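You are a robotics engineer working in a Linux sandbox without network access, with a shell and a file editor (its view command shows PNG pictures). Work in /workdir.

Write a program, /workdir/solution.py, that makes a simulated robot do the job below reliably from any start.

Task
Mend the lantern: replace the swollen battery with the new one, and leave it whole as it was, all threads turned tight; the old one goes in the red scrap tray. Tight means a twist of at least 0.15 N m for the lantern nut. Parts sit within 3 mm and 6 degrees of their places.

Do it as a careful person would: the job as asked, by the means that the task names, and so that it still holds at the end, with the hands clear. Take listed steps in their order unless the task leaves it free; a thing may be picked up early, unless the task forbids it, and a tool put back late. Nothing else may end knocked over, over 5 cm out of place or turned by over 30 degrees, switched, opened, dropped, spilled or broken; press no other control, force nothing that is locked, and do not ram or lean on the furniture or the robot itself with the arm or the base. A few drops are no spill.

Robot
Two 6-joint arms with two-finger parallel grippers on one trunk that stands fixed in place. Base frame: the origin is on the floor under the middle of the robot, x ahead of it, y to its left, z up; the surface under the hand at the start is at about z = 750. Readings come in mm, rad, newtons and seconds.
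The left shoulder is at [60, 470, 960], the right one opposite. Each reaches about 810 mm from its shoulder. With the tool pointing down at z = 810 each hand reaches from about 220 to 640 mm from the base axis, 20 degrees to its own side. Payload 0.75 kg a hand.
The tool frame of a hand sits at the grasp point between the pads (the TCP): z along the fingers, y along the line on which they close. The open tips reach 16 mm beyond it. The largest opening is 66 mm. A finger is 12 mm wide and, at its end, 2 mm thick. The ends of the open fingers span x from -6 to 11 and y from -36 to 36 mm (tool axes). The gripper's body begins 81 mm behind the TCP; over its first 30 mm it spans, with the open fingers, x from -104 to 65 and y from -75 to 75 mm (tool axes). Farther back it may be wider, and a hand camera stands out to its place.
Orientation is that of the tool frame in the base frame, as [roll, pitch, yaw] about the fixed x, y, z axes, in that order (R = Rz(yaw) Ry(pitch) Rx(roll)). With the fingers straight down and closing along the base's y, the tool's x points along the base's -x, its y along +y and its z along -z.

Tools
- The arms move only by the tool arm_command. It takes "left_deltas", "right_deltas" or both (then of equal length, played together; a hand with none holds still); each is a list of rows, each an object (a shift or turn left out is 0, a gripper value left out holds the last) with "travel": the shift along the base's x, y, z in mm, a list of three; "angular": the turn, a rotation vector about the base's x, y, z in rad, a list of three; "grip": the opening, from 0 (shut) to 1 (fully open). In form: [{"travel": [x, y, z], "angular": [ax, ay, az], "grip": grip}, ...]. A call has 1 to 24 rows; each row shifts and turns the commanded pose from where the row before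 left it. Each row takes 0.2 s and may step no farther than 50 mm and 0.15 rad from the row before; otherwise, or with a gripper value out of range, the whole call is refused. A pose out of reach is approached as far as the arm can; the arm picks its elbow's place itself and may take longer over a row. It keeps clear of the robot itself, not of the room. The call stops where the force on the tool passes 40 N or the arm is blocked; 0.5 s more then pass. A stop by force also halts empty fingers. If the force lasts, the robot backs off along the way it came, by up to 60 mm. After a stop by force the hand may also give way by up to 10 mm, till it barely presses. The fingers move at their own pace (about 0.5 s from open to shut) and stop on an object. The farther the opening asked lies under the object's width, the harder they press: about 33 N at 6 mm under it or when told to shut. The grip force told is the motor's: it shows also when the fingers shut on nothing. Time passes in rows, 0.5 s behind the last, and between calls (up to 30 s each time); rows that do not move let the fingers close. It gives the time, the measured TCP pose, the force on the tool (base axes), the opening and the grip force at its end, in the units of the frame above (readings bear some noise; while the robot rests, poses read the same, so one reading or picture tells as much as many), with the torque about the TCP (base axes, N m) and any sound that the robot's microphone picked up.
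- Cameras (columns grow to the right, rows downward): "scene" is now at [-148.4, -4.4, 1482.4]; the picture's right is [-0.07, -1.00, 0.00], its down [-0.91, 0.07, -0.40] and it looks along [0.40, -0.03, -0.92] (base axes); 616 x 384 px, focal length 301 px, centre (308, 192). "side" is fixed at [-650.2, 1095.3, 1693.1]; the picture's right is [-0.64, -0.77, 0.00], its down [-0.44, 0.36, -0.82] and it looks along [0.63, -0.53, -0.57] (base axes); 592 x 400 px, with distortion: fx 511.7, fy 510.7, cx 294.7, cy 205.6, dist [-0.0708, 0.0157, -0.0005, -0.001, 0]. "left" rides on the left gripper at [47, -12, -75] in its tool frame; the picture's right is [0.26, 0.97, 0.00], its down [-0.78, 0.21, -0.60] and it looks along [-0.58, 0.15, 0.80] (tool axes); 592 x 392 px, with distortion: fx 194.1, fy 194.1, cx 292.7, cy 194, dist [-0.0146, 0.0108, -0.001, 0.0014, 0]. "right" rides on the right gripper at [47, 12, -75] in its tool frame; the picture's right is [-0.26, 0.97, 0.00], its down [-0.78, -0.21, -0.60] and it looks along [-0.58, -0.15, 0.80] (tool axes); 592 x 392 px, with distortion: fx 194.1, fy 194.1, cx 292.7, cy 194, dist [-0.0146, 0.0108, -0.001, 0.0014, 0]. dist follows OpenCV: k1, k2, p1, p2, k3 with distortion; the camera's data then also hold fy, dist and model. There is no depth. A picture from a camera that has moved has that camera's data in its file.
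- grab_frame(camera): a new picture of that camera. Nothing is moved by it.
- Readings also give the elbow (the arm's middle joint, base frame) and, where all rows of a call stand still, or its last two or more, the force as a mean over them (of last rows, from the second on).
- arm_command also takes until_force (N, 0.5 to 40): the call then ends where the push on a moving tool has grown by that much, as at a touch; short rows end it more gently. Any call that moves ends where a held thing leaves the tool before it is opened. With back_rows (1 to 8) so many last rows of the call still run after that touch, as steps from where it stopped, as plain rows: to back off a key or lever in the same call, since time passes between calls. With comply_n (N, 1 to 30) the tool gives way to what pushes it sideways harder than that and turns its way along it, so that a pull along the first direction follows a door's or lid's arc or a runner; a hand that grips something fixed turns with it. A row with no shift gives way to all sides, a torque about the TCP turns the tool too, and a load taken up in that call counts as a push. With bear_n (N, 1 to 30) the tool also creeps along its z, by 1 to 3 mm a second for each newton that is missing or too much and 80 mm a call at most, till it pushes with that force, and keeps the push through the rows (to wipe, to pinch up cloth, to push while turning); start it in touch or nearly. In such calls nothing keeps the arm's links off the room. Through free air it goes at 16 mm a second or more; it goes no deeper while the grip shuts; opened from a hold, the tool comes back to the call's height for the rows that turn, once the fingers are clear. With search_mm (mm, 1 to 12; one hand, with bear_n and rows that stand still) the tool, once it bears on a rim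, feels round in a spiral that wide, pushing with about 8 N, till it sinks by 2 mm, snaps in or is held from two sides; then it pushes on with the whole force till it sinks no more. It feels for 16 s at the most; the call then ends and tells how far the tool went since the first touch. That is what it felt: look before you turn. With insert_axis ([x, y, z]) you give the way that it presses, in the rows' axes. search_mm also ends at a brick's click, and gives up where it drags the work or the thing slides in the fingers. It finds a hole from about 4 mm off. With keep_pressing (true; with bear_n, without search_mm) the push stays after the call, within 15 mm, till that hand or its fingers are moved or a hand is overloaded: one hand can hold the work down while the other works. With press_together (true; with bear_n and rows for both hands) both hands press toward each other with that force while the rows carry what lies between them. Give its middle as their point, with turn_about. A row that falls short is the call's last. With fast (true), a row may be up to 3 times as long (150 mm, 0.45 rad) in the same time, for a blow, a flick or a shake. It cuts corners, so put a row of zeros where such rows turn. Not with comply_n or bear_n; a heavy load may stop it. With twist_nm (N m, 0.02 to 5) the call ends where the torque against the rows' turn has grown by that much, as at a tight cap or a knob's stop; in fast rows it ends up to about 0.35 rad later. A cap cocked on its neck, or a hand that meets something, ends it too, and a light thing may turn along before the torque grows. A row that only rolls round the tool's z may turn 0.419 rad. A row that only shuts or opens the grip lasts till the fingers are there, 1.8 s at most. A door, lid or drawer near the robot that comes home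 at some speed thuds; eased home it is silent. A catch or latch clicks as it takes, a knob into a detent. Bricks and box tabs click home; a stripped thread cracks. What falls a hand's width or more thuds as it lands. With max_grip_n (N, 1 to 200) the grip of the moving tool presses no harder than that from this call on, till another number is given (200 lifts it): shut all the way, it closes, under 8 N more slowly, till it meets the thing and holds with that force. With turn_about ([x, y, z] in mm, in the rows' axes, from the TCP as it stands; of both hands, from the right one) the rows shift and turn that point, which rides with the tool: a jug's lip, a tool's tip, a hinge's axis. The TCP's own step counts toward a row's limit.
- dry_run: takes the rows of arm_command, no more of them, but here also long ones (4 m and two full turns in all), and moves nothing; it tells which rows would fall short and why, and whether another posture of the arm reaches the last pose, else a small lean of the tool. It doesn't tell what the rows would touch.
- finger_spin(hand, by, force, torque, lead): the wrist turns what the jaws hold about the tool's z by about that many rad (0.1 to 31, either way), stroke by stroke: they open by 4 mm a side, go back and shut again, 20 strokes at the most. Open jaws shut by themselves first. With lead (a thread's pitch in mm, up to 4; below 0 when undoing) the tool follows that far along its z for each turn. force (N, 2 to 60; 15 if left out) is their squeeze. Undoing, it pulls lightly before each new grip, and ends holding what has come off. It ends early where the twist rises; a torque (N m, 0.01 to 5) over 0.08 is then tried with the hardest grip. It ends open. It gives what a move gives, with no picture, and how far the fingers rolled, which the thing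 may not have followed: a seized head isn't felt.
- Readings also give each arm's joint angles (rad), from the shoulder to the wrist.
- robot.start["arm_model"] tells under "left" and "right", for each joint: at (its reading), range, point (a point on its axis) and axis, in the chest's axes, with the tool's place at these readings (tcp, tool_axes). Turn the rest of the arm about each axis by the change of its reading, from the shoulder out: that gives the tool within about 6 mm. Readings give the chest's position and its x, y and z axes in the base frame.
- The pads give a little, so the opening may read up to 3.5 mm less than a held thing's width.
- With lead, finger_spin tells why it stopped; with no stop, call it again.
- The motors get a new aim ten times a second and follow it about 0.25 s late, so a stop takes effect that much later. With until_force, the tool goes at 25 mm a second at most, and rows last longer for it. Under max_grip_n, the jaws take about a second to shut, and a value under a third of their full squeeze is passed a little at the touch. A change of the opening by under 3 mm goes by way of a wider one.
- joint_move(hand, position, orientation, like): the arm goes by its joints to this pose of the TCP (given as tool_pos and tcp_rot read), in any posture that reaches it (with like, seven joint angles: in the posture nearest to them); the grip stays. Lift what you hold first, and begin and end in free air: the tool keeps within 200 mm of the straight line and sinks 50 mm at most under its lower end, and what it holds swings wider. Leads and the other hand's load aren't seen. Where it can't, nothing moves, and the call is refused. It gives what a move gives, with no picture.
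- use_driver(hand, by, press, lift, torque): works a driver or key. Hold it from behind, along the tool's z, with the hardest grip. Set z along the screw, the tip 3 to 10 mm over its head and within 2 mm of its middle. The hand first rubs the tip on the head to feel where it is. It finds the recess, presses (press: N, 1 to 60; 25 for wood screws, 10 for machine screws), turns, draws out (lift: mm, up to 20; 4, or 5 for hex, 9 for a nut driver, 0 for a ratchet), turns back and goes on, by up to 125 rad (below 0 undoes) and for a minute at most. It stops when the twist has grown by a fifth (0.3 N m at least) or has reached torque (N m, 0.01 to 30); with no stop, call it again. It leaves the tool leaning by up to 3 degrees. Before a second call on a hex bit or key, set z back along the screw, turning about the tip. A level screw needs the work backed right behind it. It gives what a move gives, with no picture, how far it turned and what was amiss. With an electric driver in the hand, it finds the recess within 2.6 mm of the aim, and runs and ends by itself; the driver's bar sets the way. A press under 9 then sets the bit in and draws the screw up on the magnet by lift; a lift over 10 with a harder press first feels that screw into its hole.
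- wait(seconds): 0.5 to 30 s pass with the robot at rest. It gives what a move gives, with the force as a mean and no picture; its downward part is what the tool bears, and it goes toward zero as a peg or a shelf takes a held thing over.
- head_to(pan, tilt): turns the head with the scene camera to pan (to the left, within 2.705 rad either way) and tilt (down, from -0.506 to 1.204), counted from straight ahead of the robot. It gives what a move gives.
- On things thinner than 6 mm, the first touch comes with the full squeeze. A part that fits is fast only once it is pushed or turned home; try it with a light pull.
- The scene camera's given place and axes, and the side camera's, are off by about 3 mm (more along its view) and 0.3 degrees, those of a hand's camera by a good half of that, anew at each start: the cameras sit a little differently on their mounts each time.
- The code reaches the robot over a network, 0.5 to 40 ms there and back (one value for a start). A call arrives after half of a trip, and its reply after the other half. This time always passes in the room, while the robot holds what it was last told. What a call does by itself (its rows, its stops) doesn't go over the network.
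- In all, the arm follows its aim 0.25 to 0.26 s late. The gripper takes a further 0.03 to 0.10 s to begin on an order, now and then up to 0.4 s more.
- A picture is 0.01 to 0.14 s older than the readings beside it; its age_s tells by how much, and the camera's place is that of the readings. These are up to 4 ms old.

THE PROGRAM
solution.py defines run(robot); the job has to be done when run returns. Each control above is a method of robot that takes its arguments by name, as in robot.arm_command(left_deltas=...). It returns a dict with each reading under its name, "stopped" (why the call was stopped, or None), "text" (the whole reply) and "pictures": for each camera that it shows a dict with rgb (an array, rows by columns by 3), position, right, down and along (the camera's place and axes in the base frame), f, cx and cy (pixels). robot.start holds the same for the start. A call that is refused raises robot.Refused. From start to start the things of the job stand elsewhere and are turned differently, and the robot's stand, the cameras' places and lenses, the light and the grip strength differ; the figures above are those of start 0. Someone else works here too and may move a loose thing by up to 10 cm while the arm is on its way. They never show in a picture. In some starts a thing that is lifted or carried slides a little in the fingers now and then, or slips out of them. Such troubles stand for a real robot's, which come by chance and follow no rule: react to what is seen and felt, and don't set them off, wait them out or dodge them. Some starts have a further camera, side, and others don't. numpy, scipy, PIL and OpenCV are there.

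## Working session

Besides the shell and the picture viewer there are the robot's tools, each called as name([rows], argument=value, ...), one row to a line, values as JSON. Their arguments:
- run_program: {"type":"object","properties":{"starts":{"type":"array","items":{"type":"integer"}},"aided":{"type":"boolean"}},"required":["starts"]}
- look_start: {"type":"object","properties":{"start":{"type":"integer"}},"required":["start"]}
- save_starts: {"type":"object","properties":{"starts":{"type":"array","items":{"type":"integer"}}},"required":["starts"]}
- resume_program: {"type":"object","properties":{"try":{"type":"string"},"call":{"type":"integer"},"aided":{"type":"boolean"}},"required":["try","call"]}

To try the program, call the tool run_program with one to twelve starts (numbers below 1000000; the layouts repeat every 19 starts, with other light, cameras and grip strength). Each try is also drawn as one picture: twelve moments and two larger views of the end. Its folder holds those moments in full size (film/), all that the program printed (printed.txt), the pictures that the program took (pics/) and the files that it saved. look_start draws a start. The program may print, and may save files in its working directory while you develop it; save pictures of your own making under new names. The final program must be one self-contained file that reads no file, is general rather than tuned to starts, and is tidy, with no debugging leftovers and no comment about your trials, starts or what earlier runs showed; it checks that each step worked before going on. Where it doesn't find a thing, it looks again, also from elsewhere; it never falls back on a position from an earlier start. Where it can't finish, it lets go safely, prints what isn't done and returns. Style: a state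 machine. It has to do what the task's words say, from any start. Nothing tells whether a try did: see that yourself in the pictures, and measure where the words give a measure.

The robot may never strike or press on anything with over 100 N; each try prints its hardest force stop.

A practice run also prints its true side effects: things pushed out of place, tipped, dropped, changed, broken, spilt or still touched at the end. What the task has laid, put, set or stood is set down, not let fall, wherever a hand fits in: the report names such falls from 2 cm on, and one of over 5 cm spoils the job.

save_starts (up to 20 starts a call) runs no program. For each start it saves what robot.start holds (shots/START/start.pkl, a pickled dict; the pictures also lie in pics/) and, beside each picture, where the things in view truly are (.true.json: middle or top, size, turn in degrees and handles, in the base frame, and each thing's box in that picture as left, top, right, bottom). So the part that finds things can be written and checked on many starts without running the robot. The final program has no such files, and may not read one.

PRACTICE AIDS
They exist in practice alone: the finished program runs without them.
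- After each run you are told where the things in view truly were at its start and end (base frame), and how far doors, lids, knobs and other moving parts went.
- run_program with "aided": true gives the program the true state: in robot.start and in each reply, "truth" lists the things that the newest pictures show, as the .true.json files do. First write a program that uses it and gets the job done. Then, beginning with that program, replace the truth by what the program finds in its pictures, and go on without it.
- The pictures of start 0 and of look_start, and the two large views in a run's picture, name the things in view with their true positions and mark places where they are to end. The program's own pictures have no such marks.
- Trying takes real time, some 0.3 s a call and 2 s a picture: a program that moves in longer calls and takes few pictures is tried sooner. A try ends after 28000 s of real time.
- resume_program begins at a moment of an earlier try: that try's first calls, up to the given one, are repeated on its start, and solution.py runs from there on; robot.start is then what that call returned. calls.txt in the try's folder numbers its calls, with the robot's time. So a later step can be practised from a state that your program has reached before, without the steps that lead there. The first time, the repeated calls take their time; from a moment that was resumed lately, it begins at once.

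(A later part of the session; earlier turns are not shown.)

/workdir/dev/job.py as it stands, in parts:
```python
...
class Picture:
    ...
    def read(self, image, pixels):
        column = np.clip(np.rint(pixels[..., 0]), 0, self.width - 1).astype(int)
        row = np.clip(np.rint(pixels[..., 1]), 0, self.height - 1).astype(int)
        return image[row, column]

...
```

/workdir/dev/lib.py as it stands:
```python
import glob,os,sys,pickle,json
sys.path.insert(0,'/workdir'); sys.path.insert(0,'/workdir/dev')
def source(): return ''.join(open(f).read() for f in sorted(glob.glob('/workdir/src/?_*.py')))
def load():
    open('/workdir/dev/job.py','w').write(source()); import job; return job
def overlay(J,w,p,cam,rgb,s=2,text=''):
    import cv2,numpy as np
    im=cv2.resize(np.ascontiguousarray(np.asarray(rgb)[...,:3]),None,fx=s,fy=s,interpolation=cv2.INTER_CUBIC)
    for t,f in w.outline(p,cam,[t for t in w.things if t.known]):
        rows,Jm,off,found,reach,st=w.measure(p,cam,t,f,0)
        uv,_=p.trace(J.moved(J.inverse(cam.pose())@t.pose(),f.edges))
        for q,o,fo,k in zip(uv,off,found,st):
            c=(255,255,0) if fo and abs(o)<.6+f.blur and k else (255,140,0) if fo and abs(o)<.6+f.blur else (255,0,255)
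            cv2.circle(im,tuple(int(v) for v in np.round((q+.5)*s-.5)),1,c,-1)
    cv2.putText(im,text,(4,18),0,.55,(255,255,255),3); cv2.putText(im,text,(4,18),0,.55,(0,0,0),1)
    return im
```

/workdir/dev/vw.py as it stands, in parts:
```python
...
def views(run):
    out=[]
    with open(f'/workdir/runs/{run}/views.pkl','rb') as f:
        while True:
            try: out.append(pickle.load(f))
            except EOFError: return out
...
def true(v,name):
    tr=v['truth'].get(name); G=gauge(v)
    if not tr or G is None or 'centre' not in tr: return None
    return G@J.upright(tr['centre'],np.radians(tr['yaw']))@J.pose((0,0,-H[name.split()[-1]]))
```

```bash
cd /workdir/src; cat h_job*; cat ../dev/hooks.py; cat ../dev/mk.py; cat ../dev/lg.sh; cat ../dev/ed.py
```

```text
# ----------------------------------------------------------------------------------------- the job

PITCH = 1.0
THREAD = 6.3    # the turns that the tight nut is on the rod by
TWIST = 0.22    # N m over the wrist's idle reading, to be safely above the 0.15 that count as tight
NUT_SEAT = 142.0    # the height of the tight nut's foot on the base
SWING_GAP = 56.0    # the fingers' gap while they swing back round the nut
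TRIES = 8    # for each state


class Job(Hands):
    """The state machine. Each state checks its own result and returns the next one."""

    def __init__(self, robot):
        super().__init__(robot)
        world = self.world
        for thing, height in ((world.deck, RIM), (world.globe, 74.0), (world.nut, NUT_SEAT)):
            self.seats[thing] = Place(upright(Z * height), world.base, ROD_TIP + 7 - height)
            thing.put(upright(Z * height), SEATED, world.base)
        self.state, self.tries = self.survey, Counter()
        self.thread = THREAD    # the turns that the nut is on the rod by
        self.idle_twists = [0.0]    # the wrist's readings while the nut ran on freely

    def run(self):
        shaken = False
        while self.state:
            name = self.state.__name__
            if self.tries[name] == TRIES:
                return self.give_up()
            self.planner.slack = min(self.tries[name], 4)
            self.tries[name] += 1
            try:
                if shaken:
                    self.recover()
                self.state, shaken = self.state(), False
            except (Setback, self.robot.Refused) as setback:
                print(f'{name}: {setback}')
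                shaken = True
        print('The lantern is mended.')

    # States

    def survey(self):
        world = self.world
        self.find(world.board, world.tray, world.base)
        self.gaze(*GAZES[1])
        self.planner.leaflet = world.find_leaflet(*self.view)
        if world.new not in self.overview(self.left, 60, 0, world.base, world.new):
            self.find(world.new)
        return self.unscrew_nut

    def unscrew_nut(self):
        world = self.world
        if world.nut.parent is world.base:
            arm, low, high = self.wrench()
            while not arm.load:
                if self.thread < -4:
                    raise Setback('the nut does not come off')
                self.grip_nut(arm, low)
                self.turn_nut(arm, high - low, 10)
                if self.thread < 1.3:
                    self.pull_nut(arm)
        self.take_off(world.nut, world.old, world.deck, world.globe)
        return self.remove_globe

    def remove_globe(self):
        self.take_off(self.world.globe, self.world.old, self.world.deck)
        return self.remove_deck

    def remove_deck(self):
        self.take_off(self.world.deck, self.world.old)
        return self.fit_new_battery if self.world.old.known else self.find_old_battery

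    def find_old_battery(self):
        """Notes how the old battery stands in the base, which is how the new one has to stand."""
        world = self.world
        seat = self.peer(world.old, [Place(upright((x, 0, 5), yaw), world.base, LIP + 3)
                                     for x in (-27, 27) for yaw in (0, np.pi)])
        if not seat:
            raise Setback('the old battery is not to be seen')
        self.seats[world.old] = self.seats[world.new] = seat
        return self.scrap_old_battery

    def scrap_old_battery(self):
        world = self.world
        if world.old.parent is not world.tray:
            self.deliver(world.old, [(np.hypot(x, y) / 20, Place(upright((x, y, 4), yaw), world.tray, 40))
                                     for x in (0, -18, 18) for y in (0, -18, 18) for yaw in ALL_ROUND])
        return self.inspect if world.new.parent is world.base else self.fit_new_battery

    def fit_new_battery(self):
        self.put_on(self.world.new)
        return self.fit_deck

    def fit_deck(self):
        self.put_on(self.world.deck)
        return self.fit_globe

    def fit_globe(self):
        self.put_on(self.world.globe)
        return self.start_nut

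    def start_nut(self):
        """Sets the nut on the rod's tip and gives it a first turn. A light pull tells whether it has caught."""
        arm, low, high = self.wrench()
        for nudge in NUDGES[:6]:
            if self.world.nut.parent is self.world.base:
                self.grip_nut(arm, high)
            else:
                self.fetch_nut(arm)
                self.perch_nut(arm, high, nudge)
            self.idle_twists = [self.turn_nut(arm, low - high, 4)]
            self.pull_nut(arm)
            if not arm.load:
                return self.screw_nut
        self.set_aside(self.world.nut)
        raise Setback('the nut does not catch the thread')

    def screw_nut(self):
        """Runs the nut down in long strokes until it is about to bear."""
        if self.world.nut.parent is not self.world.base:
            return self.start_nut
        arm, low, high = self.wrench()
        while self.thread < THREAD - 1.8:
            self.grip_nut(arm, high)
            twist = self.turn_nut(arm, low - high, 10)
            if twist > np.median(self.idle_twists) + 0.15:
                break
            self.idle_twists.append(twist)
        return self.tighten_nut

    def tighten_nut(self):
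        """Turns on in short steps and reads the twist after each. If the nut jams early, all is fitted anew."""
        if self.world.nut.parent is not self.world.base:
            return self.start_nut
        arm, low, high = self.wrench()
        twists, left = np.zeros(2), 0
        while twists[-2:].min() < TWIST and np.sum(twists > 0.8 * TWIST) < 7:
            if self.thread > THREAD + 3:
                return self.start_nut
            step = 0.25 if twists[-2:].max() > 0.08 else 0.6
            if step > left:
                self.grip_nut(arm, high)
                left = high - low
            twists = np.append(twists, self.turn_nut(arm, -step, 14) - np.median(self.idle_twists))
            left -= step
        print(f'The nut is on by {self.thread:.1f} turns and tight with {twists[-2:].mean():.2f} N m.')
        return self.inspect if self.thread > THREAD - 1.5 else self.unscrew_nut

    def inspect(self):
        """Takes the hands away and makes sure that the lantern stands and the old battery lies in the tray."""
        world = self.world
        self.withdraw()
        self.find(world.base)
        self.find(world.tray)
        if world.old.parent is not world.tray:
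            return self.scrap_old_battery
        if not world.fills_tray(*self.view):
            world.old.doubtful = True
            raise Setback('the scrap tray looks empty')
        return None

    # Parts

    def take_off(self, thing, *later):
        if thing.parent:
            self.set_aside(thing, later)

    def put_on(self, thing):
        """Brings a part to its seat. A round one may sit at another yaw if it must."""
        seat = self.seats[thing]
        self.deliver(thing, [(5 * bool(yaw), seat._replace(local=seat.local @ upright((0, 0, 0), yaw)))
                             for yaw in ([0] if thing.shape.period else ALL_ROUND)])

    # The nut

    def wrench(self):
        """The arm that can turn the nut, and the yaws between which it can."""
        top = pose(self.world.base.pose()[:3, 3] + Z * (ROD_TIP + NUT.grip.height + 3), DOWN)
        arm = min(self.arms, key=lambda arm: np.linalg.norm(arm.wrist(top)))
        sweep = self.planner.sweep(arm, top[:3, 3] - Z * 10, SWING_GAP)
        if np.linalg.norm(arm.wrist(top)) > REACH + 3 or not sweep:
            raise Setback('no arm can turn the nut')
        return arm, *sweep

    def fetch_nut(self, arm):
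        """Gets the loose nut into this hand. The other one brings it within reach if need be."""
        def holds():
            return [hold for _, by, hold in self.planner.holds(nut, [self.place_of(nut)]) if by is arm]

        def reach(spot):
            return shortfall(REACH - np.linalg.norm(arm.wrist(spot.local @ hold_of(nut, 0))), 10, 50)

        nut = self.world.nut
        if arm.load is not nut:
            if self.holder(nut) or not holds():
                self.set_aside(nut, afterwards=reach)
            if not holds():
                raise Setback('the nut is out of reach')
            self.take(arm, nut, holds()[0])

    def perch_nut(self, arm, yaw, nudge):
        """Rests the held nut on the middle of the rod's tip, with the tool at this yaw."""
        nut, base = self.world.nut, self.world.base
        yaw = yaw_of(pose(axes=turn(Z * yaw) @ DOWN) @ nut.local()) - yaw_of(base.pose())
        place = Place(upright(nudge[:3, 3] + Z * (ROD_TIP - 0.7), yaw), base, 8)
        self.seat(arm, place, 4)
        for _ in range(3):
            if apart(nut.pose(), pose_of(place)) > 1.2:
                arm.line(raised(arm.pose(), place.rise), 4, free=False)
                self.seat(arm, place, 4)
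        arm.load, self.thread = None, 0.0
        nut.put(upright(Z * (ROD_TIP - 0.7), yaw), SEATED * 2, base)

    def grip_nut(self, arm, yaw):
        """Takes a fresh grip on the nut, with the tool at this yaw."""
        def goal():
            return pose(nut.pose()[:3, 3] + Z * NUT.grip.height, turn(Z * yaw) @ DOWN)

        nut = self.world.nut
        if arm.clamps(nut) and apart(arm.pose(), goal()) < 20:
            arm.send(arm.bear())
            arm.grip(SWING_GAP)
            arm.line(raised(arm.pose(), 5), free=False)
            arm.send(arm.roll(yaw - sum(arm.heading(arm.pose()))))
            self.align(arm, goal, nut, 1.0)
        else:
            self.reach_round(arm, nut, inverse(nut.pose()) @ goal())
        self.close_on(arm, nut)

    def turn_nut(self, arm, angle, force):
        """Turns the gripped nut and returns the twist. Pressing on it keeps the lantern from turning along."""
        nut, before = self.world.nut, arm.tool.angles[5]
        press = [] if arm.pressing else arm.bear(force) + [STILL]
        arm.send(press + arm.roll(angle, 0.41 if abs(angle) > 1 else 0.15) + [STILL] * 3)
        turns = np.copysign(arm.tool.angles[5] - before, angle) / (2 * np.pi)
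        self.thread -= turns
        nut.put(raised(nut.local(), PITCH * turns), SEATED * [1, 1, 0, 1, 1, 2], nut.parent)
        self.world.base.loosen(SLIDING / 3 * abs(turns))
        if arm.stopped or not arm.clamps(nut):
            raise Setback(f'the turn failed: {arm.stopped or "the nut has left the fingers"}')
        return arm.twist

    def pull_nut(self, arm):
        """Lifts the gripped nut a little. It is in hand if it is seen to leave the rod; else it is set down again."""
        nut, base = self.world.nut, self.world.base
        arm.send(arm.bear())
        start, seat, stand = arm.pose(), nut.local(), base.pose()
        arm.line(raised(start, 14), 4, free=False)
        if not arm.clamps(nut):
            raise Setback('the nut has left the fingers')
        risen = arm.pose()[2, 3] - start[2, 3]
        nut.put(inverse(start) @ stand @ seat, NUT.grip.play / 2, arm.tool)
        arm.load = nut
        base.put(raised(stand, risen / 2), [0.02, 0.02, 0.03, 1.5, 1.5, 5])
        seen = self.look(arm)
        is_off = nut in seen and base in seen and (nut.pose() - base.pose() @ seat)[2, 3] > 0.6 * risen
        base.put(stand, SLIDING / 2)
        if not is_off:
            arm.load = None
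            nut.put(seat, SEATED * 2, base)
            self.lower(arm, start, risen, -2)

    # Setbacks

    def withdraw(self):
        """Finds out what the hands still hold. Empty ones open and go straight up."""
        for arm in self.arms:
            if arm.load and not arm.clamps(arm.load):
                arm.load.drop()
                arm.load = None
            if not arm.parked and not arm.load:
                arm.send(arm.bear())
                arm.grip(max(arm.gap, arm.opening))
                arm.line(raised(arm.pose(), max(0, FLOOR + 200 - arm.pose()[2, 3])), 15, free=False)

    def recover(self):
        """Frees the hands, takes a fresh look at everything and searches for what has gone astray."""
        things = self.world.things
        self.withdraw()
        self.gaze(*GAZES[0])
        self.find(*[thing for thing in things if thing.doubtful and not thing.shape.grip])
        for thing in things:
            if thing.doubtful and thing.shape.grip and not self.holder(thing):
                self.retrieve(thing)

    def retrieve(self, thing):
        """Finds a part again: in the lantern or the tray if it was last there, else standing free."""
        world = self.world
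        seat = self.place_of(thing) if thing.parent is world.base else self.seats.get(thing)
        if seat and apart(thing.pose(), pose_of(seat)) < 25 and self.peer(thing, [seat]):
            return
        if thing is world.old:
            self.find(world.tray)
            if world.fills_tray(*self.view):
                thing.put(upright(Z * 4), 3 * SLIDING, world.tray)
                thing.doubtful = False
                return
        thing.drop()
        self.find(thing)

    def give_up(self):
        """Sets down what is held, on a free spot or else right where it is, and takes the hands away."""
        print(f'Not done: {self.state.__name__.replace("_", " ")}, and all that follows it.')
        for thing in self.world.things:
            thing.doubtful = False
        for arm in self.arms:
            with suppress(Setback, self.robot.Refused):
                if arm.load and arm.clamps(arm.load):
                    self.set_aside(arm.load)
            with suppress(Setback, self.robot.Refused):
                if arm.load and arm.clamps(arm.load):
                    height = arm.load.pose()[2, 3] - TABLE
                    self.lower(arm, raised(arm.pose(), -height), height, -10)
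            arm.load = None
        with suppress(Setback, self.robot.Refused):
            self.withdraw()
            for arm in self.arms:
                self.park(arm)


def run(robot):
    Job(robot).run()
"""development hooks: logging, overlays, checkpoints"""
import pickle,os,sys,time,traceback,io
import numpy as np, cv2
from lib import overlay
np.set_printoptions(linewidth=200,suppress=True,precision=1)
class Proxy:
    def __init__(s,robot,n=0,log=None): s._r=robot; s.n=n; s.start=robot.start; s.Refused=robot.Refused; s.truth={}; s.t=0; s.rgb=None; s.last=None; s.f=log; s.limit=9999
    def __getattr__(s,k):
        f=getattr(s._r,k)
        def call(**kw):
            s.n+=1; r=f(**kw); s.t=r.get('time',s.t)
            if k=='grab_frame':
                s.truth={t['name']:t for t in r.get('truth',[])}; s.rgb=r['pictures'][kw['camera']]['rgb']; s.pic=r['pictures'][kw['camera']]
            else:
                s.last=r
                for side in ('left','right'):
                    rows=kw.get(side+'_deltas')
                    if rows:
                        tr=sum(np.array(x.get('travel',[0,0,0]),float) for x in rows); an=sum(np.array(x.get('angular',[0,0,0]),float) for x in rows)
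                        with open('raw.txt','a') as o: print(f"#{s.n} {side[0]} n{len(rows)} d{tr} a{(an*1000).round()} -> {r[side+'_tool_pos']} j{(np.array(r[side+'_joint angles'])[[0,1,3,4,5,6]]*1000).round().astype(int)} g{r[side+'_finger_gap']} F{r[side+'_force']} T{r[side+'_wrist_torque'][2]}",'SHORT '+r['text'][:200] if 'short' in r['text'] or 'reach' in r['text'] else '',file=o)
            if s.n>=s.limit: raise SystemExit
            if r.get('stopped') or r.get('sound'): print(f'   #{s.n} {k} STOP/SOUND',r.get('stopped'),r.get('sound'),file=s.f,flush=True)
            return r
        return call
def install(J,robot,resume=None,first=None,verbose=True,images=True,limit=9999):
    shapes={n:getattr(J,n) for n in 'BOARD TRAY BASE DECK GLOBE NUT NEW OLD'.split()}
    log=open('log.txt','w'); px=Proxy(robot,log=log); px.limit=limit
    def say(*a): print(f'#{px.n} t{px.t:.0f}',*a,file=log,flush=True)
    class P(pickle.Pickler):
        def persistent_id(s,o):
            if o is px: return 'robot'
            for n,v in shapes.items():
                if o is v: return n
    class U(pickle.Unpickler):
        def persistent_load(s,i): return px if i=='robot' else shapes[i]
        def find_class(s,m,n): return getattr(J,n) if hasattr(J,n) and m in('job','solution','__main__',J.__name__) else super().find_class(m,n)
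    def desc(T): return f"{T[:3,3]} y{np.degrees(J.yaw_of(T)):.1f} t{np.degrees(np.arccos(min(1,abs(T[2,2])))):.1f}"
    def tell(job,things):
        out=[]
        for t in things:
            tr=px.truth.get({'repair board':'blue repair board','scrap tray':'red scrap tray'}.get(t.name,t.name)); T=t.pose()
            if not tr or 'centre' not in tr: out.append(t.name.split()[-1][:5]+'?'); continue
            h=dict(base=74.5,deck=39,globe=34,nut=8,battery=32,board=-1.5,tray=15)[t.name.split()[-1]]
            per=t.shape.period; d=np.degrees(J.wrap((J.yaw_of(T)-np.radians(tr['yaw']))*2*np.pi/per)*per/2/np.pi) if per else 0
            out.append(f"{t.name.split()[-1][:5] if 'batt' not in t.name else t.name[:3]}{J.apply(T,[0,0,h])-tr['centre']}{d:.0f}"+(f" tilt{tr['tilt']}/{np.degrees(np.arccos(min(1,T[2,2]))):.0f}" if tr['tilt'] or T[2,2]<.9995 else ''))
        return ' '.join(out)
    def wrap_(cls,name,after):
        f=getattr(cls,name)
        def g(s,*a,**k):
            t0=time.process_time(); r=f(s,*a,**k); after(s,r,time.process_time()-t0,*a,**k); return r
        g.__name__=name; setattr(cls,name,g)
    def uncovered(job,arm):
        p=J.Picture(px.pic)
        for h in J.finger_hulls(arm.gap) if arm else (): p.cover(J.apply(J.inverse(arm.camera.local()),h))
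        return p
    def seen(job,r,dt,*a,**k):
        arm=a[0] if isinstance(a[0],J.Arm) else None
        say('  look',arm.side[0]+' '+desc(arm.pose()@J.pose(axes=J.DOWN))+f' g{arm.gap}' if arm else 'head',f'{dt:.1f}s |',tell(job,r))
        with open('views.pkl','ab') as o: pickle.dump(dict(n=px.n,cam=job.view[1].pose(),pic={k:v for k,v in px.pic.items() if k!='rgb'},jpg=cv2.imencode('.png',np.asarray(px.rgb))[1],things={t.name:t.pose() for t in job.world.things if t.known},truth=px.truth,tool=arm and arm.pose(),gap=arm and arm.gap),o)
        if images:
            os.makedirs('ov',exist_ok=True); cv2.imwrite(f'ov/{px.n:04d}.jpg',overlay(J,job.world,uncovered(job,arm),job.view[1],px.rgb,2,f'{px.n}')[...,::-1],[1,88])
    wrap_(J.Hands,'look',seen); wrap_(J.Hands,'gaze',seen)
    def lined(arm,r,dt,goal,*a,**k):
        T=arm.pose()
        if verbose: say('    line',arm.side[0],goal[:3,3],'err',T[:3,3]-goal[:3,3],(J.turn_of(T@J.inverse(goal))*1000).round(),'F',px.last[arm.side+'_force'])
    wrap_(J.Arm,'line',lined)
    wrap_(J.Arm,'grip',lambda arm,r,dt,g: say('    grip',g,'->',arm.gap))
    wrap_(J.Planner,'move',lambda s,r,dt,th,*a,**k: say('  plan',th.name,r and (r.arm.side,f'lean {np.arcsin(r.hold[2,0]):.2f}',desc(J.pose_of(r.place))),f'{dt:.1f}s'))
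    wrap_(J.Hands,'lower',lambda s,r,dt,arm,g,a,b: say(f'  lower {a:.1f}..{b:.1f} -> {r:.1f}'))
    wrap_(J.Job,'turn_nut',lambda s,r,dt,arm,*a,**k: say('  turn',np.round(a,2).tolist(),f'thread {s.thread:.2f} nutz {(J.inverse(s.world.base.pose())@s.world.nut.pose())[2,3]:.1f} yaw {np.degrees(J.yaw_of(s.world.base.pose())):.1f} gap {arm.gap} tq',r))
    wrap_(J.Job,'pull_nut',lambda s,r,dt,arm: say('  pull: in hand',bool(arm.load)))
    wrap_(J.World,'find_leaflet',lambda s,r,dt,*a: say('  leaflet',r))
    f1=J.World.locate
    def loc(w,p,c,t,search=False):
        d=t.doubtful; r=f1(w,p,c,t,search)
        if t.doubtful and not d: say('  DOUBT',t.name)
        return r
    J.World.locate=loc
    wrap_(J.Hands,'seat',lambda s,r,dt,arm,pl,*a: say('  seated',arm.load.name,(arm.load.pose()-J.pose_of(pl))[:3,3],f'{np.degrees(J.yaw_of(arm.load.pose()@J.inverse(J.pose_of(pl)))):.1f}'))
    wrap_(J.World,'fills_tray',lambda s,r,dt,*a: say('  tray filled',r))
    f0=J.Job.recover
    def rec(s):
        say('RECOVER')
        try: f0(s)
        except Exception as e: say('SETBACK recover',repr(e)); raise
    J.Job.recover=rec
    import inspect,re
    src=inspect.getsource(J.Job) if J.__name__=='job' else None
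    states=re.findall(r'def (\w+)\(self\)',src[src.index('# States'):src.index('# Parts')]) if src else []
    for name in set(states):
        def mk(name,f):
            def g(s):
                say('STATE',name); v=s.view; s.view=None; st=s.state; s.state=None
                with open(f'ck_{px.n:04d}_{name}.pkl','wb') as o: P(o).dump((px.n,name,s))
                s.view=v; s.state=st
                try: return f(s)
                except Exception as e: say('SETBACK',name,repr(e)); raise
            g.__name__=name; return g
        if callable(getattr(J.Job,name,None)): setattr(J.Job,name,mk(name,getattr(J.Job,name)))
    px.say=say; px.desc=desc
    if resume:
        px.n,name,job=U(open(resume,'rb')).load(); job.state=getattr(job,first or name); job.tries.clear(); return job
    return J.Job(px)
import sys
from lib import *
load()
extra=sys.argv[1] if len(sys.argv)>1 else ''
open('/workdir/solution.py','w').write(f'''import sys
sys.path.insert(0,'/workdir/dev')
import job as J, hooks
def run(robot):
    hooks.install(J,robot,{extra}).run()
''')
#!/bin/bash
# lg.sh run from to [pattern to drop] ; K = things to keep in looks
awk -F'[# ]' -v a=$2 -v b=$3 '($2>=a && $2<=b) || (/STOP/ && $5>=a && $5<=b)' /workdir/runs/$1/log.txt | grep -Ev "${4:-  line}" | K="$K" python3 -c "
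import sys,re,os
K=os.environ['K'].split()
for l in sys.stdin:
    l=l.rstrip()
    if '|' in l:
        a,b=l.split('|'); a=re.sub(r' [0-9.]+s \$','',a)
        it=re.findall(r'[a-z]+(?:\[[^]]*\]-?\d+(?: tilt\d+/\d+)?|\?)',b)
        l=a+' | '+' '.join(i for i in it if (any(i.startswith(k) for k in K) if K else not i.startswith('tray')))
    l=re.sub(r'\. ',' ',l); l=re.sub(r'\.\]',']',l); l=re.sub(r'  +',' ',l).replace('[ ','[').replace(' ]',']'); l=re.sub(r' t\d+ ',' ',l,count=1)
    print(l.replace('(the readings are from after the stop); the commanded pose is now the measured one','')[:${W:-170}])"
import os
os.chdir('/workdir/src')
def sub(f,a,b,n=1):
    import glob
    f=glob.glob(f+'_*.py')[0]; s=open(f).read(); assert s.count(a)>=1,(f,a); assert n==0 or s.count(a)==n,(f,a,s.count(a)); open(f,'w').write(s.replace(a,b))
def between(f,a,b,new):
    import glob
    f=glob.glob(f+'_*.py')[0]; s=open(f).read(); i=s.index(a); j=s.index(b,i+1) if b else len(s); open(f,'w').write(s[:i]+new+s[j:])
```

```bash
cd /workdir/dev; cat tight.py; OMP_NUM_THREADS=1 python tight.py 016_start1 016_start12 016_start2 2>&1 | cut -c1-400; K="base nut globe" W=170 ./lg.sh 016_start1 455 500 XXX
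```

```text
import sys,re
from vw import *
for run in sys.argv[1:]:
    L=open(f'/workdir/runs/{run}/log.txt').read()
    a=int(re.search(r'#(\d+) t\d+ STATE start_nut',L)[1]); ev=[]
    for m in re.finditer(r'#(\d+) t\d+ +turn \[(\S+), (\S+)\] thread (\S+) .* gap (\S+) tq (\S+)',L):
        if int(m[1])>a: ev.append((int(m[1]),f'{m[4]}:{m[6]}'))
    for v in views(run):
        t=v['truth']; n,b,g=t.get('lantern nut'),t.get('lantern base'),t.get('lantern globe')
        if v['n']>a and n and b and g and n['centre'][2]>900 and v['tool'] is not None:
            ev.append((v['n'],f"[n{(n['yaw']-b['yaw'])%360:.0f} z{n['centre'][2]-764:.0f} g{(g['yaw']-b['yaw']+180)%360-180:.0f} b{b['yaw']:.0f} tip{v['tool'][2,3]-16-756:.0f}]"))
    out=[]
    for _,e in sorted(ev):
        if e[0]=='[' and out and out[-1][0]=='[': out.pop()
        out.append(e)
    print(run,*out)
016_start1 [n272 z148 g-1 b-44 tip149] 0.84:0.06 [n328 z147 g0 b-44 tip153] 1.69:0.05 [n28 z146 g0 b-44 tip154] 2.53:0.08 [n85 z145 g0 b-44 tip154] 3.37:0.07 [n143 z145 g0 b-44 tip153] 4.21:0.0 [n201 z144 g-1 b-44 tip152] 5.06:0.04 [n258 z143 g-1 b-44 tip150] 5.15:0.11 5.24:0.14 5.28:0.18 5.32:0.17 5.36:0.2 5.40:0.24 5.44:0.33 5.48:0.37
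016_start12 [n257 z148 g7 b-83 tip151] 0.84:0.05 [n314 z147 g7 b-83 tip150] 1.68:0.06 [n10 z146 g7 b-83 tip150] 2.53:0.06 [n66 z145 g7 b-83 tip146] 3.37:0.06 [n120 z145 g7 b-83 tip152] 4.21:0.07 [n177 z144 g7 b-83 tip146] 5.06:0.05 [n234 z143 g7 b-83 tip145] 5.15:0.06 5.25:0.07 5.34:0.01 5.44:0.07 5.53:0.15 5.57:0.08 5.61:0.11 5.70:0.3 5.75:0.22 5.78:0.3 5.83:0.25 5.86:0.41 [n313 z142 g-40 b-84 ti
016_start2 [n264 z148 g0 b-62 tip151] 0.84:0.05 [n323 z147 g0 b-62 tip150] 1.69:0.08 [n20 z146 g0 b-62 tip150] 2.53:0.05 [n78 z145 g0 b-62 tip149] 3.37:0.01 [n135 z145 g0 b-62 tip148] 4.21:0.07 [n193 z144 g0 b-62 tip147] 5.06:-0.03 [n250 z143 g0 b-62 tip147] 5.15:0.0 5.25:-0.02 5.34:-0.03 5.44:-0.06 5.53:-0.04 5.63:-0.01 5.72:0.03 5.82:0.01 [n335 z142 g0 b-62 tip144] 5.91:0.01 6.01:0.03 6.10:0.23 
#455 grip 0 -> 26.7
#456 turn [-5.3, 10.0] thread 3.37 nutz 144.9 yaw 135.9 gap 26.5 tq 0.07
#458 grip 56.0 -> 55.6
#459 line l [308.8 65.7 924.4] err [-0.5 0.7 -2.1] [10 5 1] F [-0.4, 2.7, -5.8]
#461 look l [308.6 65.3 924.6] y92.7 t0.6 g55.6 | base[1.3 -2.2 0.5]0 globe[1.3 -2.8 0.2]0 nut[1.3 -2.4 -0.1]0
#462 line l [309.3 64.6 919.4] err [0.4 0 1.2] [-1 -4 3] F [1.3, -1.8, 5.1]
#463 grip 0 -> 26.7
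#464 turn [-5.3, 10.0] thread 4.21 nutz 144.1 yaw 136.1 gap 26.5 tq 0.0
#466 grip 56.0 -> 55.6
#467 line l [309.7 65.1 924.5] err [-0.4 0.9 -1.7] [8 4 -0] F [-0.8, 0.4, -5.1]
#469 look l [309.3 65.6 923.9] y92.6 t0.5 g55.6 | base[1.6 -1.6 0.5]-1 globe[1.6 -3.2 0.2]0 nut[0.6 -3 -0.1]0
#470 line l [308.6 65 918.4] err [-0.3 -0.3 -0.3] [-3 3 1] F [1.8, -1.7, 0.4]
#471 grip 0 -> 26.7
#472 turn [-5.3, 10.0] thread 5.06 nutz 143.0 yaw 135.4 gap 26.7 tq 0.04
#472 STATE tighten_nut
#474 grip 56.0 -> 55.9
#475 line l [308.4 66.6 921.8] err [-0.9 1.5 -2.8] [11 5 1] F [-0.8, 0.2, -6.1]
#477 look l [308 67.3 922.4] y92.4 t0.6 g55.9 | base[0.8 -0.9 0.5]-1 globe[0.8 -2.4 0.2]0 nut[0.9 -2.3 -0.1]0
#478 line l [307.9 65.7 917.4] err [0.4 0.3 0.5] [-3 -0 -2] F [2.2, -2.2, 4.2]
#479 grip 0 -> 26.7
#480 turn [-0.6, 14.0] thread 5.15 nutz 142.8 yaw 135.1 gap 26.7 tq 0.11
#481 turn [-0.6, 14.0] thread 5.24 nutz 142.7 yaw 135.1 gap 26.7 tq 0.14
#482 turn [-0.25, 14.0] thread 5.28 nutz 142.7 yaw 135.1 gap 26.7 tq 0.18
#483 turn [-0.25, 14.0] thread 5.32 nutz 142.7 yaw 135.1 gap 26.7 tq 0.17
#484 turn [-0.25, 14.0] thread 5.36 nutz 142.6 yaw 135.1 gap 26.7 tq 0.2
#485 turn [-0.25, 14.0] thread 5.40 nutz 142.6 yaw 135.1 gap 26.7 tq 0.24
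#486 turn [-0.25, 14.0] thread 5.44 nutz 142.5 yaw 135.1 gap 26.7 tq 0.33
#487 turn [-0.25, 14.0] thread 5.48 nutz 142.5 yaw 135.1 gap 26.7 tq 0.37
#487 STATE inspect
#489 grip 38 -> 37.8
#490 line l [307.7 66.4 956] err [-0.8 0.7 -3.6] [6 3 -0] F [-0.5, 0.2, -6.0]
#491 line l [306.9 67.1 1100] err [-0.7 -0.3 -1.5] [2 1 -1] F [-9.8, 15.2, -9.5]
#492 line l [300 430 1100] err [-3 0.7 3.4] [-5 -16 -1] F [6.3, -1.8, 2.9]
#495 look head | base[2.3 -1.9 0.5]1 globe[2.2 -3.3 0.2]0 nut[1.3 -2.3 0.5]0
#497 look head | base[2.1 -1.9 0.5]1 globe[2.1 -3.3 0.2]0 nut[1.2 -2.2 0.5]0
#497 tray filled True
```

```bash
cd /workdir/dev; cat joints.py vw.py lib.py; ls ../runs ../runs/016_start1
```

```text
"""true joint errors per view, from pictures fitted to the truth"""
import sys,re
from vw import *
from job import *
np.set_printoptions(linewidth=200,suppress=True,precision=0)
def series(run,side='left'):
    s=int(run.split('start')[1]); raw={}
    for l in open(f'/workdir/runs/{run}/raw.txt'):
        m=re.match(r'#(\d+) (\w) .* j\[([^\]]*)\] g(\S+)',l); raw[int(m[1])]=(m[2],np.array([float(x) for x in m[3].split()])/1000)
    import hooks,glob
    class Rb: start=pickle.load(open(f'/workdir/shots/{s%19}/start.pkl','rb'))
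    out=[]; V=views(run); mount=inverse(V[-3]['tool'])@V[-3]['cam'] if 0 else None
    hv=[v for v in V if v['tool'] is not None and v['n']-1 in raw and raw[v['n']-1][0]==side[0]]
    mount=inverse(hv[-1]['tool'])@hv[-1]['cam']
    for v in hv:
        if 'blue repair board' not in v['truth']: continue
        w=World(); arm=Arm(Rb,w,side); p=pic(v)
        G=gauge(v); cam=Frame(w,inverse(G)@v['cam'],[.015]*3+[5]*3)
        for h in finger_hulls(v['gap']): p.cover(apply(inverse(mount),h))
        for t in w.things:
            n={'repair board':'blue repair board','scrap tray':'red scrap tray'}.get(t.name,t.name); tr=v['truth'].get(n)
            if tr and 'centre' in tr and (t is w.board or t.name in v['things']):
                T=inverse(G)@true(v,n)
                if t.shape.period>4: T=upright(T[:3,3],yaw_of(T))
                t.put(T,[0,0,.005,.4,.4,.3])
        w.board.loosen([0,0,.003,0,0,0])
        share,count=w.fit(p,cam,lambda:w.outline(p,cam,[t for t in w.things if t.known]))
        sd=np.sqrt(np.diag(w.covariance)[cam.slots])
        if share<.6: continue
        q=raw[v['n']-1][1]; T=cam.pose()@inverse(mount)
        out.append((v['n'],q,arm.tool.unchain(T,q)-q,sd,T,v['gap']))
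    return out
if __name__=='__main__':
    import matplotlib; matplotlib.use('Agg'); import matplotlib.pyplot as P
    runs=sys.argv[1:]; f,ax=P.subplots(6,len(runs),figsize=(6*len(runs),11),squeeze=False)
    for c,run in enumerate(runs):
        S=series(run); pickle.dump(S,open(f'/tmp/j_{run}.pkl','wb'))
        for k in range(6):
            sc=ax[k,c].scatter([s[1][5] for s in S],[s[2][k]*1000 for s in S],c=[np.degrees(np.arccos(-s[4][2,2])) for s in S],s=14); ax[k,c].set_title(f'{run} J{k+1} error (mrad) vs roll, colour lean',fontsize=9)
    P.tight_layout(); P.savefig('/workdir/v/a.png',dpi=75)
import pickle,numpy as np,cv2,glob
from lib import load
J=load()
def views(run):
    out=[]
    with open(f'/workdir/runs/{run}/views.pkl','rb') as f:
        while True:
            try: out.append(pickle.load(f))
            except EOFError: return out
def rgb(v): return cv2.imdecode(v['jpg'],1)
def pic(v): return J.Picture(dict(v['pic'],rgb=rgb(v)))
def rect(v,T,o,u,w,ur,wr,s=6):
    """picture warped onto plane o+a*u+b*w of frame T"""
    a,b=np.meshgrid(np.arange(ur[0],ur[1],1/s),np.arange(wr[1],wr[0],-1/s))
    P=np.array(o)+a[...,None]*u+b[...,None]*w
    px=pic(v).project(J.apply(J.inverse(v['cam'])@T,P))
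    im=cv2.remap(rgb(v),px.astype(np.float32),None,cv2.INTER_CUBIC)
    for k in range(int(np.ceil(ur[0]/10))*10,ur[1],10): im[::6,int((k-ur[0])*s)]=(255,255,0) if k else (255,0,255)
    for k in range(int(np.ceil(wr[0]/10))*10,wr[1],10): im[min(int((wr[1]-k)*s),len(im)-1),::6]=(255,255,0) if k else (255,0,255)
    cv2.putText(im,str(v['n']),(2,12),0,.45,(255,255,255),1)
    return im
H=dict(base=74.5,deck=39,globe=34,nut=8,battery=32,board=-1.5,tray=15)
def gauge(v):
    """estimate = G @ truth, from the board"""
    tr=v['truth'].get('blue repair board'); T=v['things']['repair board']
    if not tr: return None
    A=J.upright(tr['centre'],np.radians(tr['yaw']))@J.pose((0,0,1.5)); 
    if abs(J.wrap(J.yaw_of(A)-J.yaw_of(T)))>2: A=A@J.upright((0,0,0),np.pi)
    G=T@J.inverse(A); G[2,3]=0
    return G
def true(v,name):
    tr=v['truth'].get(name); G=gauge(v)
    if not tr or G is None or 'centre' not in tr: return None
    return G@J.upright(tr['centre'],np.radians(tr['yaw']))@J.pose((0,0,-H[name.split()[-1]]))
import glob,os,sys,pickle,json
sys.path.insert(0,'/workdir'); sys.path.insert(0,'/workdir/dev')
def source(): return ''.join(open(f).read() for f in sorted(glob.glob('/workdir/src/?_*.py')))
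def load():
    open('/workdir/dev/job.py','w').write(source()); import job; return job
def overlay(J,w,p,cam,rgb,s=2,text=''):
    import cv2,numpy as np
    im=cv2.resize(np.ascontiguousarray(np.asarray(rgb)[...,:3]),None,fx=s,fy=s,interpolation=cv2.INTER_CUBIC)
    for t,f in w.outline(p,cam,[t for t in w.things if t.known]):
        rows,Jm,off,found,reach,st=w.measure(p,cam,t,f,0)
        uv,_=p.trace(J.moved(J.inverse(cam.pose())@t.pose(),f.edges))
        for q,o,fo,k in zip(uv,off,found,st):
            c=(255,255,0) if fo and abs(o)<.6+f.blur and k else (255,140,0) if fo and abs(o)<.6+f.blur else (255,0,255)
            cv2.circle(im,tuple(int(v) for v in np.round((q+.5)*s-.5)),1,c,-1)
    cv2.putText(im,text,(4,18),0,.55,(255,255,255),3); cv2.putText(im,text,(4,18),0,.55,(0,0,0),1)
    return im
../runs:
002_start0
003_start0
004_start1
004_start4
005_start0
006_start0
006_start15
007_start0
007_start4
008_start0
008_start15
009_start0
009_start14
009_start15
010_start0
011_start1
011_start12
011_start14
011_start3
011_start5
011_start6
011_start8
011_start9
012_start12
013_start12
014_start12
015_start1
016_start1
016_start10
016_start11
016_start12
016_start14
016_start2
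016_start3
016_start7

../runs/016_start1:
calls.txt
ck_0000_survey.pkl
ck_0013_unscrew_nut.pkl
ck_0120_remove_globe.pkl
ck_0149_remove_deck.pkl
ck_0181_find_old_battery.pkl
ck_0185_scrap_old_battery.pkl
ck_0256_fit_new_battery.pkl
ck_0298_fit_deck.pkl
ck_0346_fit_globe.pkl
ck_0389_start_nut.pkl
ck_0400_start_nut.pkl
ck_0430_screw_nut.pkl
ck_0472_tighten_nut.pkl
ck_0487_inspect.pkl
film
film.png
log.txt
ov
pics
printed.txt
raw.txt
solution.py
views.pkl
```

```bash
cd /workdir/dev; OMP_NUM_THREADS=1 python tight.py 016_start12 016_start2 016_start3 016_start14 016_start7 016_start10 016_start11 011_start1 011_start5 011_start6 011_start8 011_start9 011_start3 011_start14 010_start0 2>&1 | sed -E 's/^([^ ]+) .* (4\.[0-9]+:)/\1 \2/' | cut -c1-600
```

```text
016_start12 4.21:0.07 [n177 z144 g7 b-83 tip146] 5.06:0.05 [n234 z143 g7 b-83 tip145] 5.15:0.06 5.25:0.07 5.34:0.01 5.44:0.07 5.53:0.15 5.57:0.08 5.61:0.11 5.70:0.3 5.75:0.22 5.78:0.3 5.83:0.25 5.86:0.41 [n313 z142 g-40 b-84 tip145] 5.90:0.02 5.94:0.04 6.04:0.11 6.13:0.19 6.17:0.18 6.21:0.22 6.25:0.3 6.29:0.22 6.33:0.31 6.37:0.22 6.41:0.28
016_start2 4.21:0.07 [n193 z144 g0 b-62 tip147] 5.06:-0.03 [n250 z143 g0 b-62 tip147] 5.15:0.0 5.25:-0.02 5.34:-0.03 5.44:-0.06 5.53:-0.04 5.63:-0.01 5.72:0.03 5.82:0.01 [n335 z142 g0 b-62 tip144] 5.91:0.01 6.01:0.03 6.10:0.23 6.14:0.3 6.18:0.15 6.22:0.26 6.26:0.44 6.30:0.08 6.34:0.29 [n200 z142 g0 b-72 tip143] 6.47:0.23 6.51:0.32 6.55:0.27
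016_start3 4.96:0.06 5.05:0.07 [n26 z143 g1 b-90 tip145] 5.15:0.05 5.24:0.06 5.34:0.03 5.43:0.07 5.53:0.03 [n217 z142 g2 b-90 tip146] 5.62:0.08 5.72:0.06 5.81:0.05 5.91:0.05 6.00:0.07 [n45 z142 g2 b-90 tip146] 6.10:0.19 6.14:0.14 6.18:0.15 6.22:0.21 6.26:0.17 6.30:0.19 6.34:0.19 6.37:0.3 6.41:0.29
016_start14 4.21:0.07 [n164 z144 g-58 b-106 tip146] 5.06:0.02 [n223 z143 g-57 b-108 tip146] 5.15:0.04 5.25:0.05 5.34:0.05 5.44:0.01 5.53:0.09 5.63:0.05 5.73:0.08 5.82:0.04 [n310 z142 g-57 b-108 tip146] 5.92:0.08 6.01:0.08 6.11:0.16 6.15:0.29 6.19:0.18 6.23:0.24 6.26:0.24 6.30:0.37 6.34:0.32
016_start7 4.22:0.1 [n199 z144 g-1 b-88 tip152] 5.06:0.06 [n258 z143 g0 b-89 tip146] 5.15:0.12 5.25:0.08 5.34:0.06 5.44:0.1 5.53:0.11 5.63:0.07 5.72:0.08 5.82:0.09 [n343 z142 g0 b-89 tip145] 5.91:0.09 6.01:0.09 6.10:0.2 6.14:0.12 6.18:0.18 6.22:0.2 6.26:0.17 6.30:0.16 6.34:0.27 6.38:0.2 6.42:0.24 6.46:0.33 6.50:0.48
016_start10 4.21:0.05 [n103 z144 g-1 b-56 tip145] 5.06:0.04 [n162 z143 g0 b-57 tip145] 5.15:0.05 5.25:0.06 5.34:0.02 5.44:0.09 5.53:0.07 5.63:0.05 5.72:0.09 5.82:0.04 [n249 z142 g0 b-57 tip143] 5.91:0.24 5.95:0.17 5.99:0.22 6.03:0.13 6.07:0.16 6.11:0.14 6.15:0.21 6.19:0.21 6.23:0.31 6.27:0.3
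016_start11 4.21:0.08 [n174 z144 g0 b-84 tip146] 5.06:0.1 [n231 z143 g-1 b-84 tip146] 5.15:0.07 5.25:0.07 5.34:0.04 5.44:0.01 5.53:0.01 5.63:0.04 5.73:0.07 5.82:0.05 [n317 z142 g0 b-85 tip143] 5.92:0.02 6.01:0.1 6.11:0.15 6.20:0.27 6.24:0.29 6.28:0.28 6.32:0.36 6.36:0.4
011_start1 [n252 z148 g24 b-44 tip148] 0.84:0.06 [n252 z148 g24 b-44 tip148] 0.84:0.05 [n251 z149 g24 b-44 tip148] 0.84:0.0 [n246 z148 g24 b-44 tip148] 0.84:0.05 [n246 z149 g24 b-44 tip148] 0.84:0.04 [n245 z149 g25 b-45 tip157] 0.84:0.02 [n302 z161 g25 b-45 tip170]
011_start5 4.22:0.05 [n165 z144 g59 b-51 tip145] 5.06:0.08 [n228 z143 g59 b-55 tip146] 5.16:0.02 5.25:0.07 5.35:0.11 5.44:0.25 5.48:0.31 5.52:0.28
011_start6 4.21:0.04 [n146 z144 g-23 b-68 tip148] 5.05:0.0 [n207 z143 g-23 b-72 tip146] 5.15:0.08 5.24:0.1 5.34:0.04 5.44:0.06 5.53:0.02 5.63:0.03 5.72:0.06 5.82:0.11 [n296 z142 g-6 b-73 tip144] 5.91:0.1 6.00:0.14 6.04:0.19 6.08:0.19 6.12:0.24 6.16:0.18 6.20:0.29 6.24:0.2 6.28:0.28 6.32:0.22 6.36:0.35 6.40:0.27
011_start8 4.21:0.09 [n231 z144 g0 b-86 tip146] 5.05:0.1 [n291 z143 g-1 b-90 tip146] 5.15:0.12 5.24:0.05 5.34:0.04 5.43:0.12 5.53:0.11 5.62:0.08 5.72:0.12 5.81:0.05 [n15 z142 g-1 b-90 tip144] 5.91:0.05 6.00:0.05 6.10:0.27 6.14:0.33 6.17:0.46
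011_start9 4.97:0.04 5.07:0.02 5.16:0.06 5.26:0.03 5.36:0.07 5.45:0.03 5.55:0.04 5.64:0.03 [n43 z142 g25 b-52 tip148] 5.74:0.08 5.83:0.06 5.93:0.04 6.02:0.07 6.12:0.18 6.16:0.35 6.19:0.45
Traceback (most recent call last):
  File "/workdir/dev/tight.py", line 5, in <module>
    a=int(re.search(r'#(\d+) t\d+ STATE start_nut',L)[1]); ev=[]
          ~~~~~~~~~~~~~~~~~~~~~~~~~~~~~~~~~~~~~~~~~~~^^^
TypeError: 'NoneType' object is not subscriptable
```

```bash
cd /workdir/dev; cat > tight.py <<'E'
import sys,re
from vw import *
for run in sys.argv[1:]:
    L=open(f'/workdir/runs/{run}/log.txt').read()
    m=re.search(r'#(\d+) t\d+ STATE (start_nut|screw_nut|tighten_nut)',L)
    if not m: continue
    a=int(m[1]); ev=[]
    for m in re.finditer(r'#(\d+) t\d+ +turn \[(\S+), (\S+)\] thread (\S+) .* gap (\S+) tq (\S+)',L):
        if int(m[1])>a: ev.append((int(m[1]),f'{m[4]}:{m[6]}',float(m[4])))
    for v in views(run):
        t=v['truth']; n,b,g=t.get('lantern nut'),t.get('lantern base'),t.get('lantern globe')
        if v['n']>a and n and b and g and n['centre'][2]>900:
            ev.append((v['n'],((n['yaw']-b['yaw'])%360,f"g{(g['yaw']-b['yaw']+180)%360-180:.0f} b{b['yaw']:.0f}"+(f" tip{v['tool'][2,3]-16-756:.0f}" if v['tool'] is not None else '')),None))
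    out=[]; th=0; true=0; last=None; lth=0
    for _,e,x in sorted(ev,key=lambda e:e[0]):
        if x is not None: th=x; out.append((th,e)); continue
        if th<.1 or last is None: true=th
        else:
            d=(last-e[0])/360; d+=round(th-lth-d-.15); true+=d
        last,lth=e[0],th
        if out and out[-1][1][0]=='[': out.pop()
        out.append((th,f'[={true:.2f} {e[1]}]'))
    print(run,*[e for th,e in out if th>5.6 or e[0]=='[' and th>4.9])
E
OMP_NUM_THREADS=1 python tight.py 016_start1 016_start12 016_start2 016_start3 016_start14 016_start7 016_start10 016_start11 011_start5 011_start6 011_start8 011_start9 010_start0 2>&1 | cut -c1-600; cat ../runs/016_start7/printed.txt; grep -i -m3 nut ../shots/7/pics/*scene*.true.json | cut -c1-300; python - <<'E'
import json,glob
f=glob.glob('/workdir/shots/7/pics/*scene*.true.json')[0]
print(json.load(open(f)))
E
```

```text
016_start1 [=5.04 g-1 b-44 tip150] [=5.45 g-47 b-46]
016_start12 [=5.06 g7 b-83 tip145] 5.61:0.11 5.70:0.3 5.75:0.22 5.78:0.3 5.83:0.25 5.86:0.41 [=5.84 g-40 b-84 tip145] 5.90:0.02 5.94:0.04 6.04:0.11 6.13:0.19 6.17:0.18 6.21:0.22 6.25:0.3 6.29:0.22 6.33:0.31 6.37:0.22 6.41:0.28 [=6.33 g-39 b-86]
016_start2 [=5.04 g0 b-62 tip147] 5.63:-0.01 5.72:0.03 5.82:0.01 [=5.80 g0 b-62 tip144] 5.91:0.01 6.01:0.03 6.10:0.23 6.14:0.3 6.18:0.15 6.22:0.26 6.26:0.44 6.30:0.08 6.34:0.29 [=6.18 g0 b-72 tip143] 6.47:0.23 6.51:0.32 6.55:0.27 [=6.29 g0 b-73]
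016_start3 [=5.04 g1 b-90 tip145] [=5.51 g2 b-90 tip146] 5.62:0.08 5.72:0.06 5.81:0.05 5.91:0.05 6.00:0.07 [=5.99 g2 b-90 tip146] 6.10:0.19 6.14:0.14 6.18:0.15 6.22:0.21 6.26:0.17 6.30:0.19 6.34:0.19 6.37:0.3 6.41:0.29 [=6.33 g2 b-92]
016_start14 [=5.04 g-57 b-108 tip146] 5.63:0.05 5.73:0.08 5.82:0.04 [=5.80 g-57 b-108 tip146] 5.92:0.08 6.01:0.08 6.11:0.16 6.15:0.29 6.19:0.18 6.23:0.24 6.26:0.24 6.30:0.37 6.34:0.32 [=6.29 g-58 b-109]
016_start7 [=5.03 g0 b-89 tip146] 5.63:0.07 5.72:0.08 5.82:0.09 [=5.80 g0 b-89 tip145] 5.91:0.09 6.01:0.09 6.10:0.2 6.14:0.12 6.18:0.18 6.22:0.2 6.26:0.17 6.30:0.16 6.34:0.27 6.38:0.2 6.42:0.24 6.46:0.33 6.50:0.48 [=6.34 g0 b-98]
016_start10 [=5.05 g0 b-57 tip145] 5.63:0.05 5.72:0.09 5.82:0.04 [=5.81 g0 b-57 tip143] 5.91:0.24 5.95:0.17 5.99:0.22 6.03:0.13 6.07:0.16 6.11:0.14 6.15:0.21 6.19:0.21 6.23:0.31 6.27:0.3 [=6.24 g-4 b-58]
016_start11 [=5.05 g-1 b-84 tip146] 5.63:0.04 5.73:0.07 5.82:0.05 [=5.81 g0 b-85 tip143] 5.92:0.02 6.01:0.1 6.11:0.15 6.20:0.27 6.24:0.29 6.28:0.28 6.32:0.36 6.36:0.4 [=6.31 g0 b-86]
011_start5 [=4.97 g59 b-55 tip146] [=5.41 g26 b-56]
011_start6 [=5.03 g-23 b-72 tip146] 5.63:0.03 5.72:0.06 5.82:0.11 [=5.78 g-6 b-73 tip144] 5.91:0.1 6.00:0.14 6.04:0.19 6.08:0.19 6.12:0.24 6.16:0.18 6.20:0.29 6.24:0.2 6.28:0.28 6.32:0.22 6.36:0.35 6.40:0.27 [=6.32 g-9 b-77]
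011_start8 [=5.02 g-1 b-90 tip146] 5.62:0.08 5.72:0.12 5.81:0.05 [=5.79 g-1 b-90 tip144] 5.91:0.05 6.00:0.05 6.10:0.27 6.14:0.33 6.17:0.46 [=6.14 g0 b-91]
011_start9 5.64:0.03 [=5.61 g25 b-52 tip148] 5.74:0.08 5.83:0.06 5.93:0.04 6.02:0.07 6.12:0.18 6.16:0.35 6.19:0.45 [=6.13 g25 b-53]
The nut is on by 6.5 turns and tight with 0.34 N m.
The lantern is mended.
{"time_s": 0.0, "things": [{"name": "lantern base", "centre": [366.0, 134.0, 830.0], "size": [100.0, 60.0, 149.0], "yaw": -82.0, "tilt": 0, "foot_top_z": [756.0, 905.0], "box": [249, 188, 285, 205]}, {"name": "new battery", "centre": [497.0, 258.0, 788.0], "size": [22.0, 34.0, 64.0], "yaw": 24.0, "t
{'time_s': 0.0, 'things': [{'name': 'lantern base', 'centre': [366.0, 134.0, 830.0], 'size': [100.0, 60.0, 149.0], 'yaw': -82.0, 'tilt': 0, 'foot_top_z': [756.0, 905.0], 'box': [249, 188, 285, 205]}, {'name': 'new battery', 'centre': [497.0, 258.0, 788.0], 'size': [22.0, 34.0, 64.0], 'yaw': 24.0, 'tilt': 0, 'foot_top_z': [756.0, 820.0], 'box': [224, 146, 240, 166]}, {'name': 'lantern deck', 'centre': [367.0, 134.0, 845.0], 'size': [100.0, 58.0, 78.0], 'yaw': -82.0, 'tilt': 0, 'foot_top_z': [806.0, 884.0], 'box': [247, 171, 284, 195]}, {'name': 'lantern globe', 'centre': [367.0, 134.0, 864.0], 'size': [58.0, 58.0, 68.0], 'yaw': -82.0, 'tilt': 0, 'foot_top_z': [830.0, 898.0], 'box': [251, 158, 274, 189]}, {'name': 'lantern nut', 'centre': [367.0, 134.0, 906.0], 'size': [28.0, 28.0, 16.0], 'yaw': -82.0, 'tilt': 0, 'foot_top_z': [898.0, 914.0], 'box': [256, 158, 267, 168]}, {'name': 'red scrap tray inside', 'top': [475.0, -197.0, 754.0], 'size': [110.0, 110.0], 'yaw': -82.0}, {'name': 'blue repair board', 'centre': [419.0, 145.0, 754.0], 'size': [420.0, 210.0, 9.0], 'yaw': -91.0, 'tilt': 0, 'foot_top_z': [750.0, 759.0], 'box':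 [191, 155, 333, 212]}, {'name': 'black tester clip', 'centre': [646.0, 309.0, 755.0], 'size': [43.0, 13.0, 9.0], 'yaw': -56.0, 'tilt': 0, 'foot_top_z': [750.0, 759.0]}, {'name': 'red tester clip', 'centre': [634.0, 252.0, 755.0], 'size': [43.0, 11.0, 9.0], 'yaw': -98.0, 'tilt': 1, 'foot_top_z': [750.0, 759.0]}, {'name': 'lantern leaflet', 'centre': [414.0, 630.0, 883.0], 'size': [420.0, 193.0, 265.0], 'yaw': -93.0, 'tilt': 0, 'foot_top_z': [750.0, 1015.0], 'box': [2, 102, 188, 211]}, {'name': 'red probe plug', 'centre': [645.0, 224.0, 754.0], 'size': [23.0, 15.0, 8.0], 'yaw': -98.0, 'tilt': 1, 'foot_top_z': [750.0, 758.0]}, {'name': 'black probe lead', 'centre': [646.0, 219.0, 754.0], 'corners': [[721.0, 286.0, 753.0], [672.0, 298.0, 760.0], [604.0, 130.0, 752.0], [615.0, 116.0, 752.0]], 'top_z': 760.0, 'box': [230, 117, 280, 141]}, {'name': 'black probe plug', 'centre': [674.0, 297.0, 754.0], 'size': [23.0, 15.0, 8.0], 'yaw': -56.0, 'tilt': 0, 'foot_top_z': [750.0, 758.0]}, {'name': 'driver chip', 'centre': [583.0, 130.0, 751.0], 'size': [11.0, 11.0, 3.0], 'yaw': -50.0, 'tilt': 0, 'foot_top_z': [750.0, 753.0]}, {'name': 'red scrap tray', 'centre': [475.0, -197.0, 765.0], 'size': [120.0, 120.0, 30.0], 'yaw': -82.0, 'tilt': 0, 'foot_top_z': [750.0, 780.0], 'box': [351, 149, 396, 186]}, {'name': 'faulty led board', 'centre': [687.0, 212.0, 778.0], 'size': [53.0, 52.0, 14.0], 'yaw': -104.0, 'tilt': 77, 'foot_top_z': [751.0, 805.0], 'box': [248, 111, 262, 124]}]}
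```

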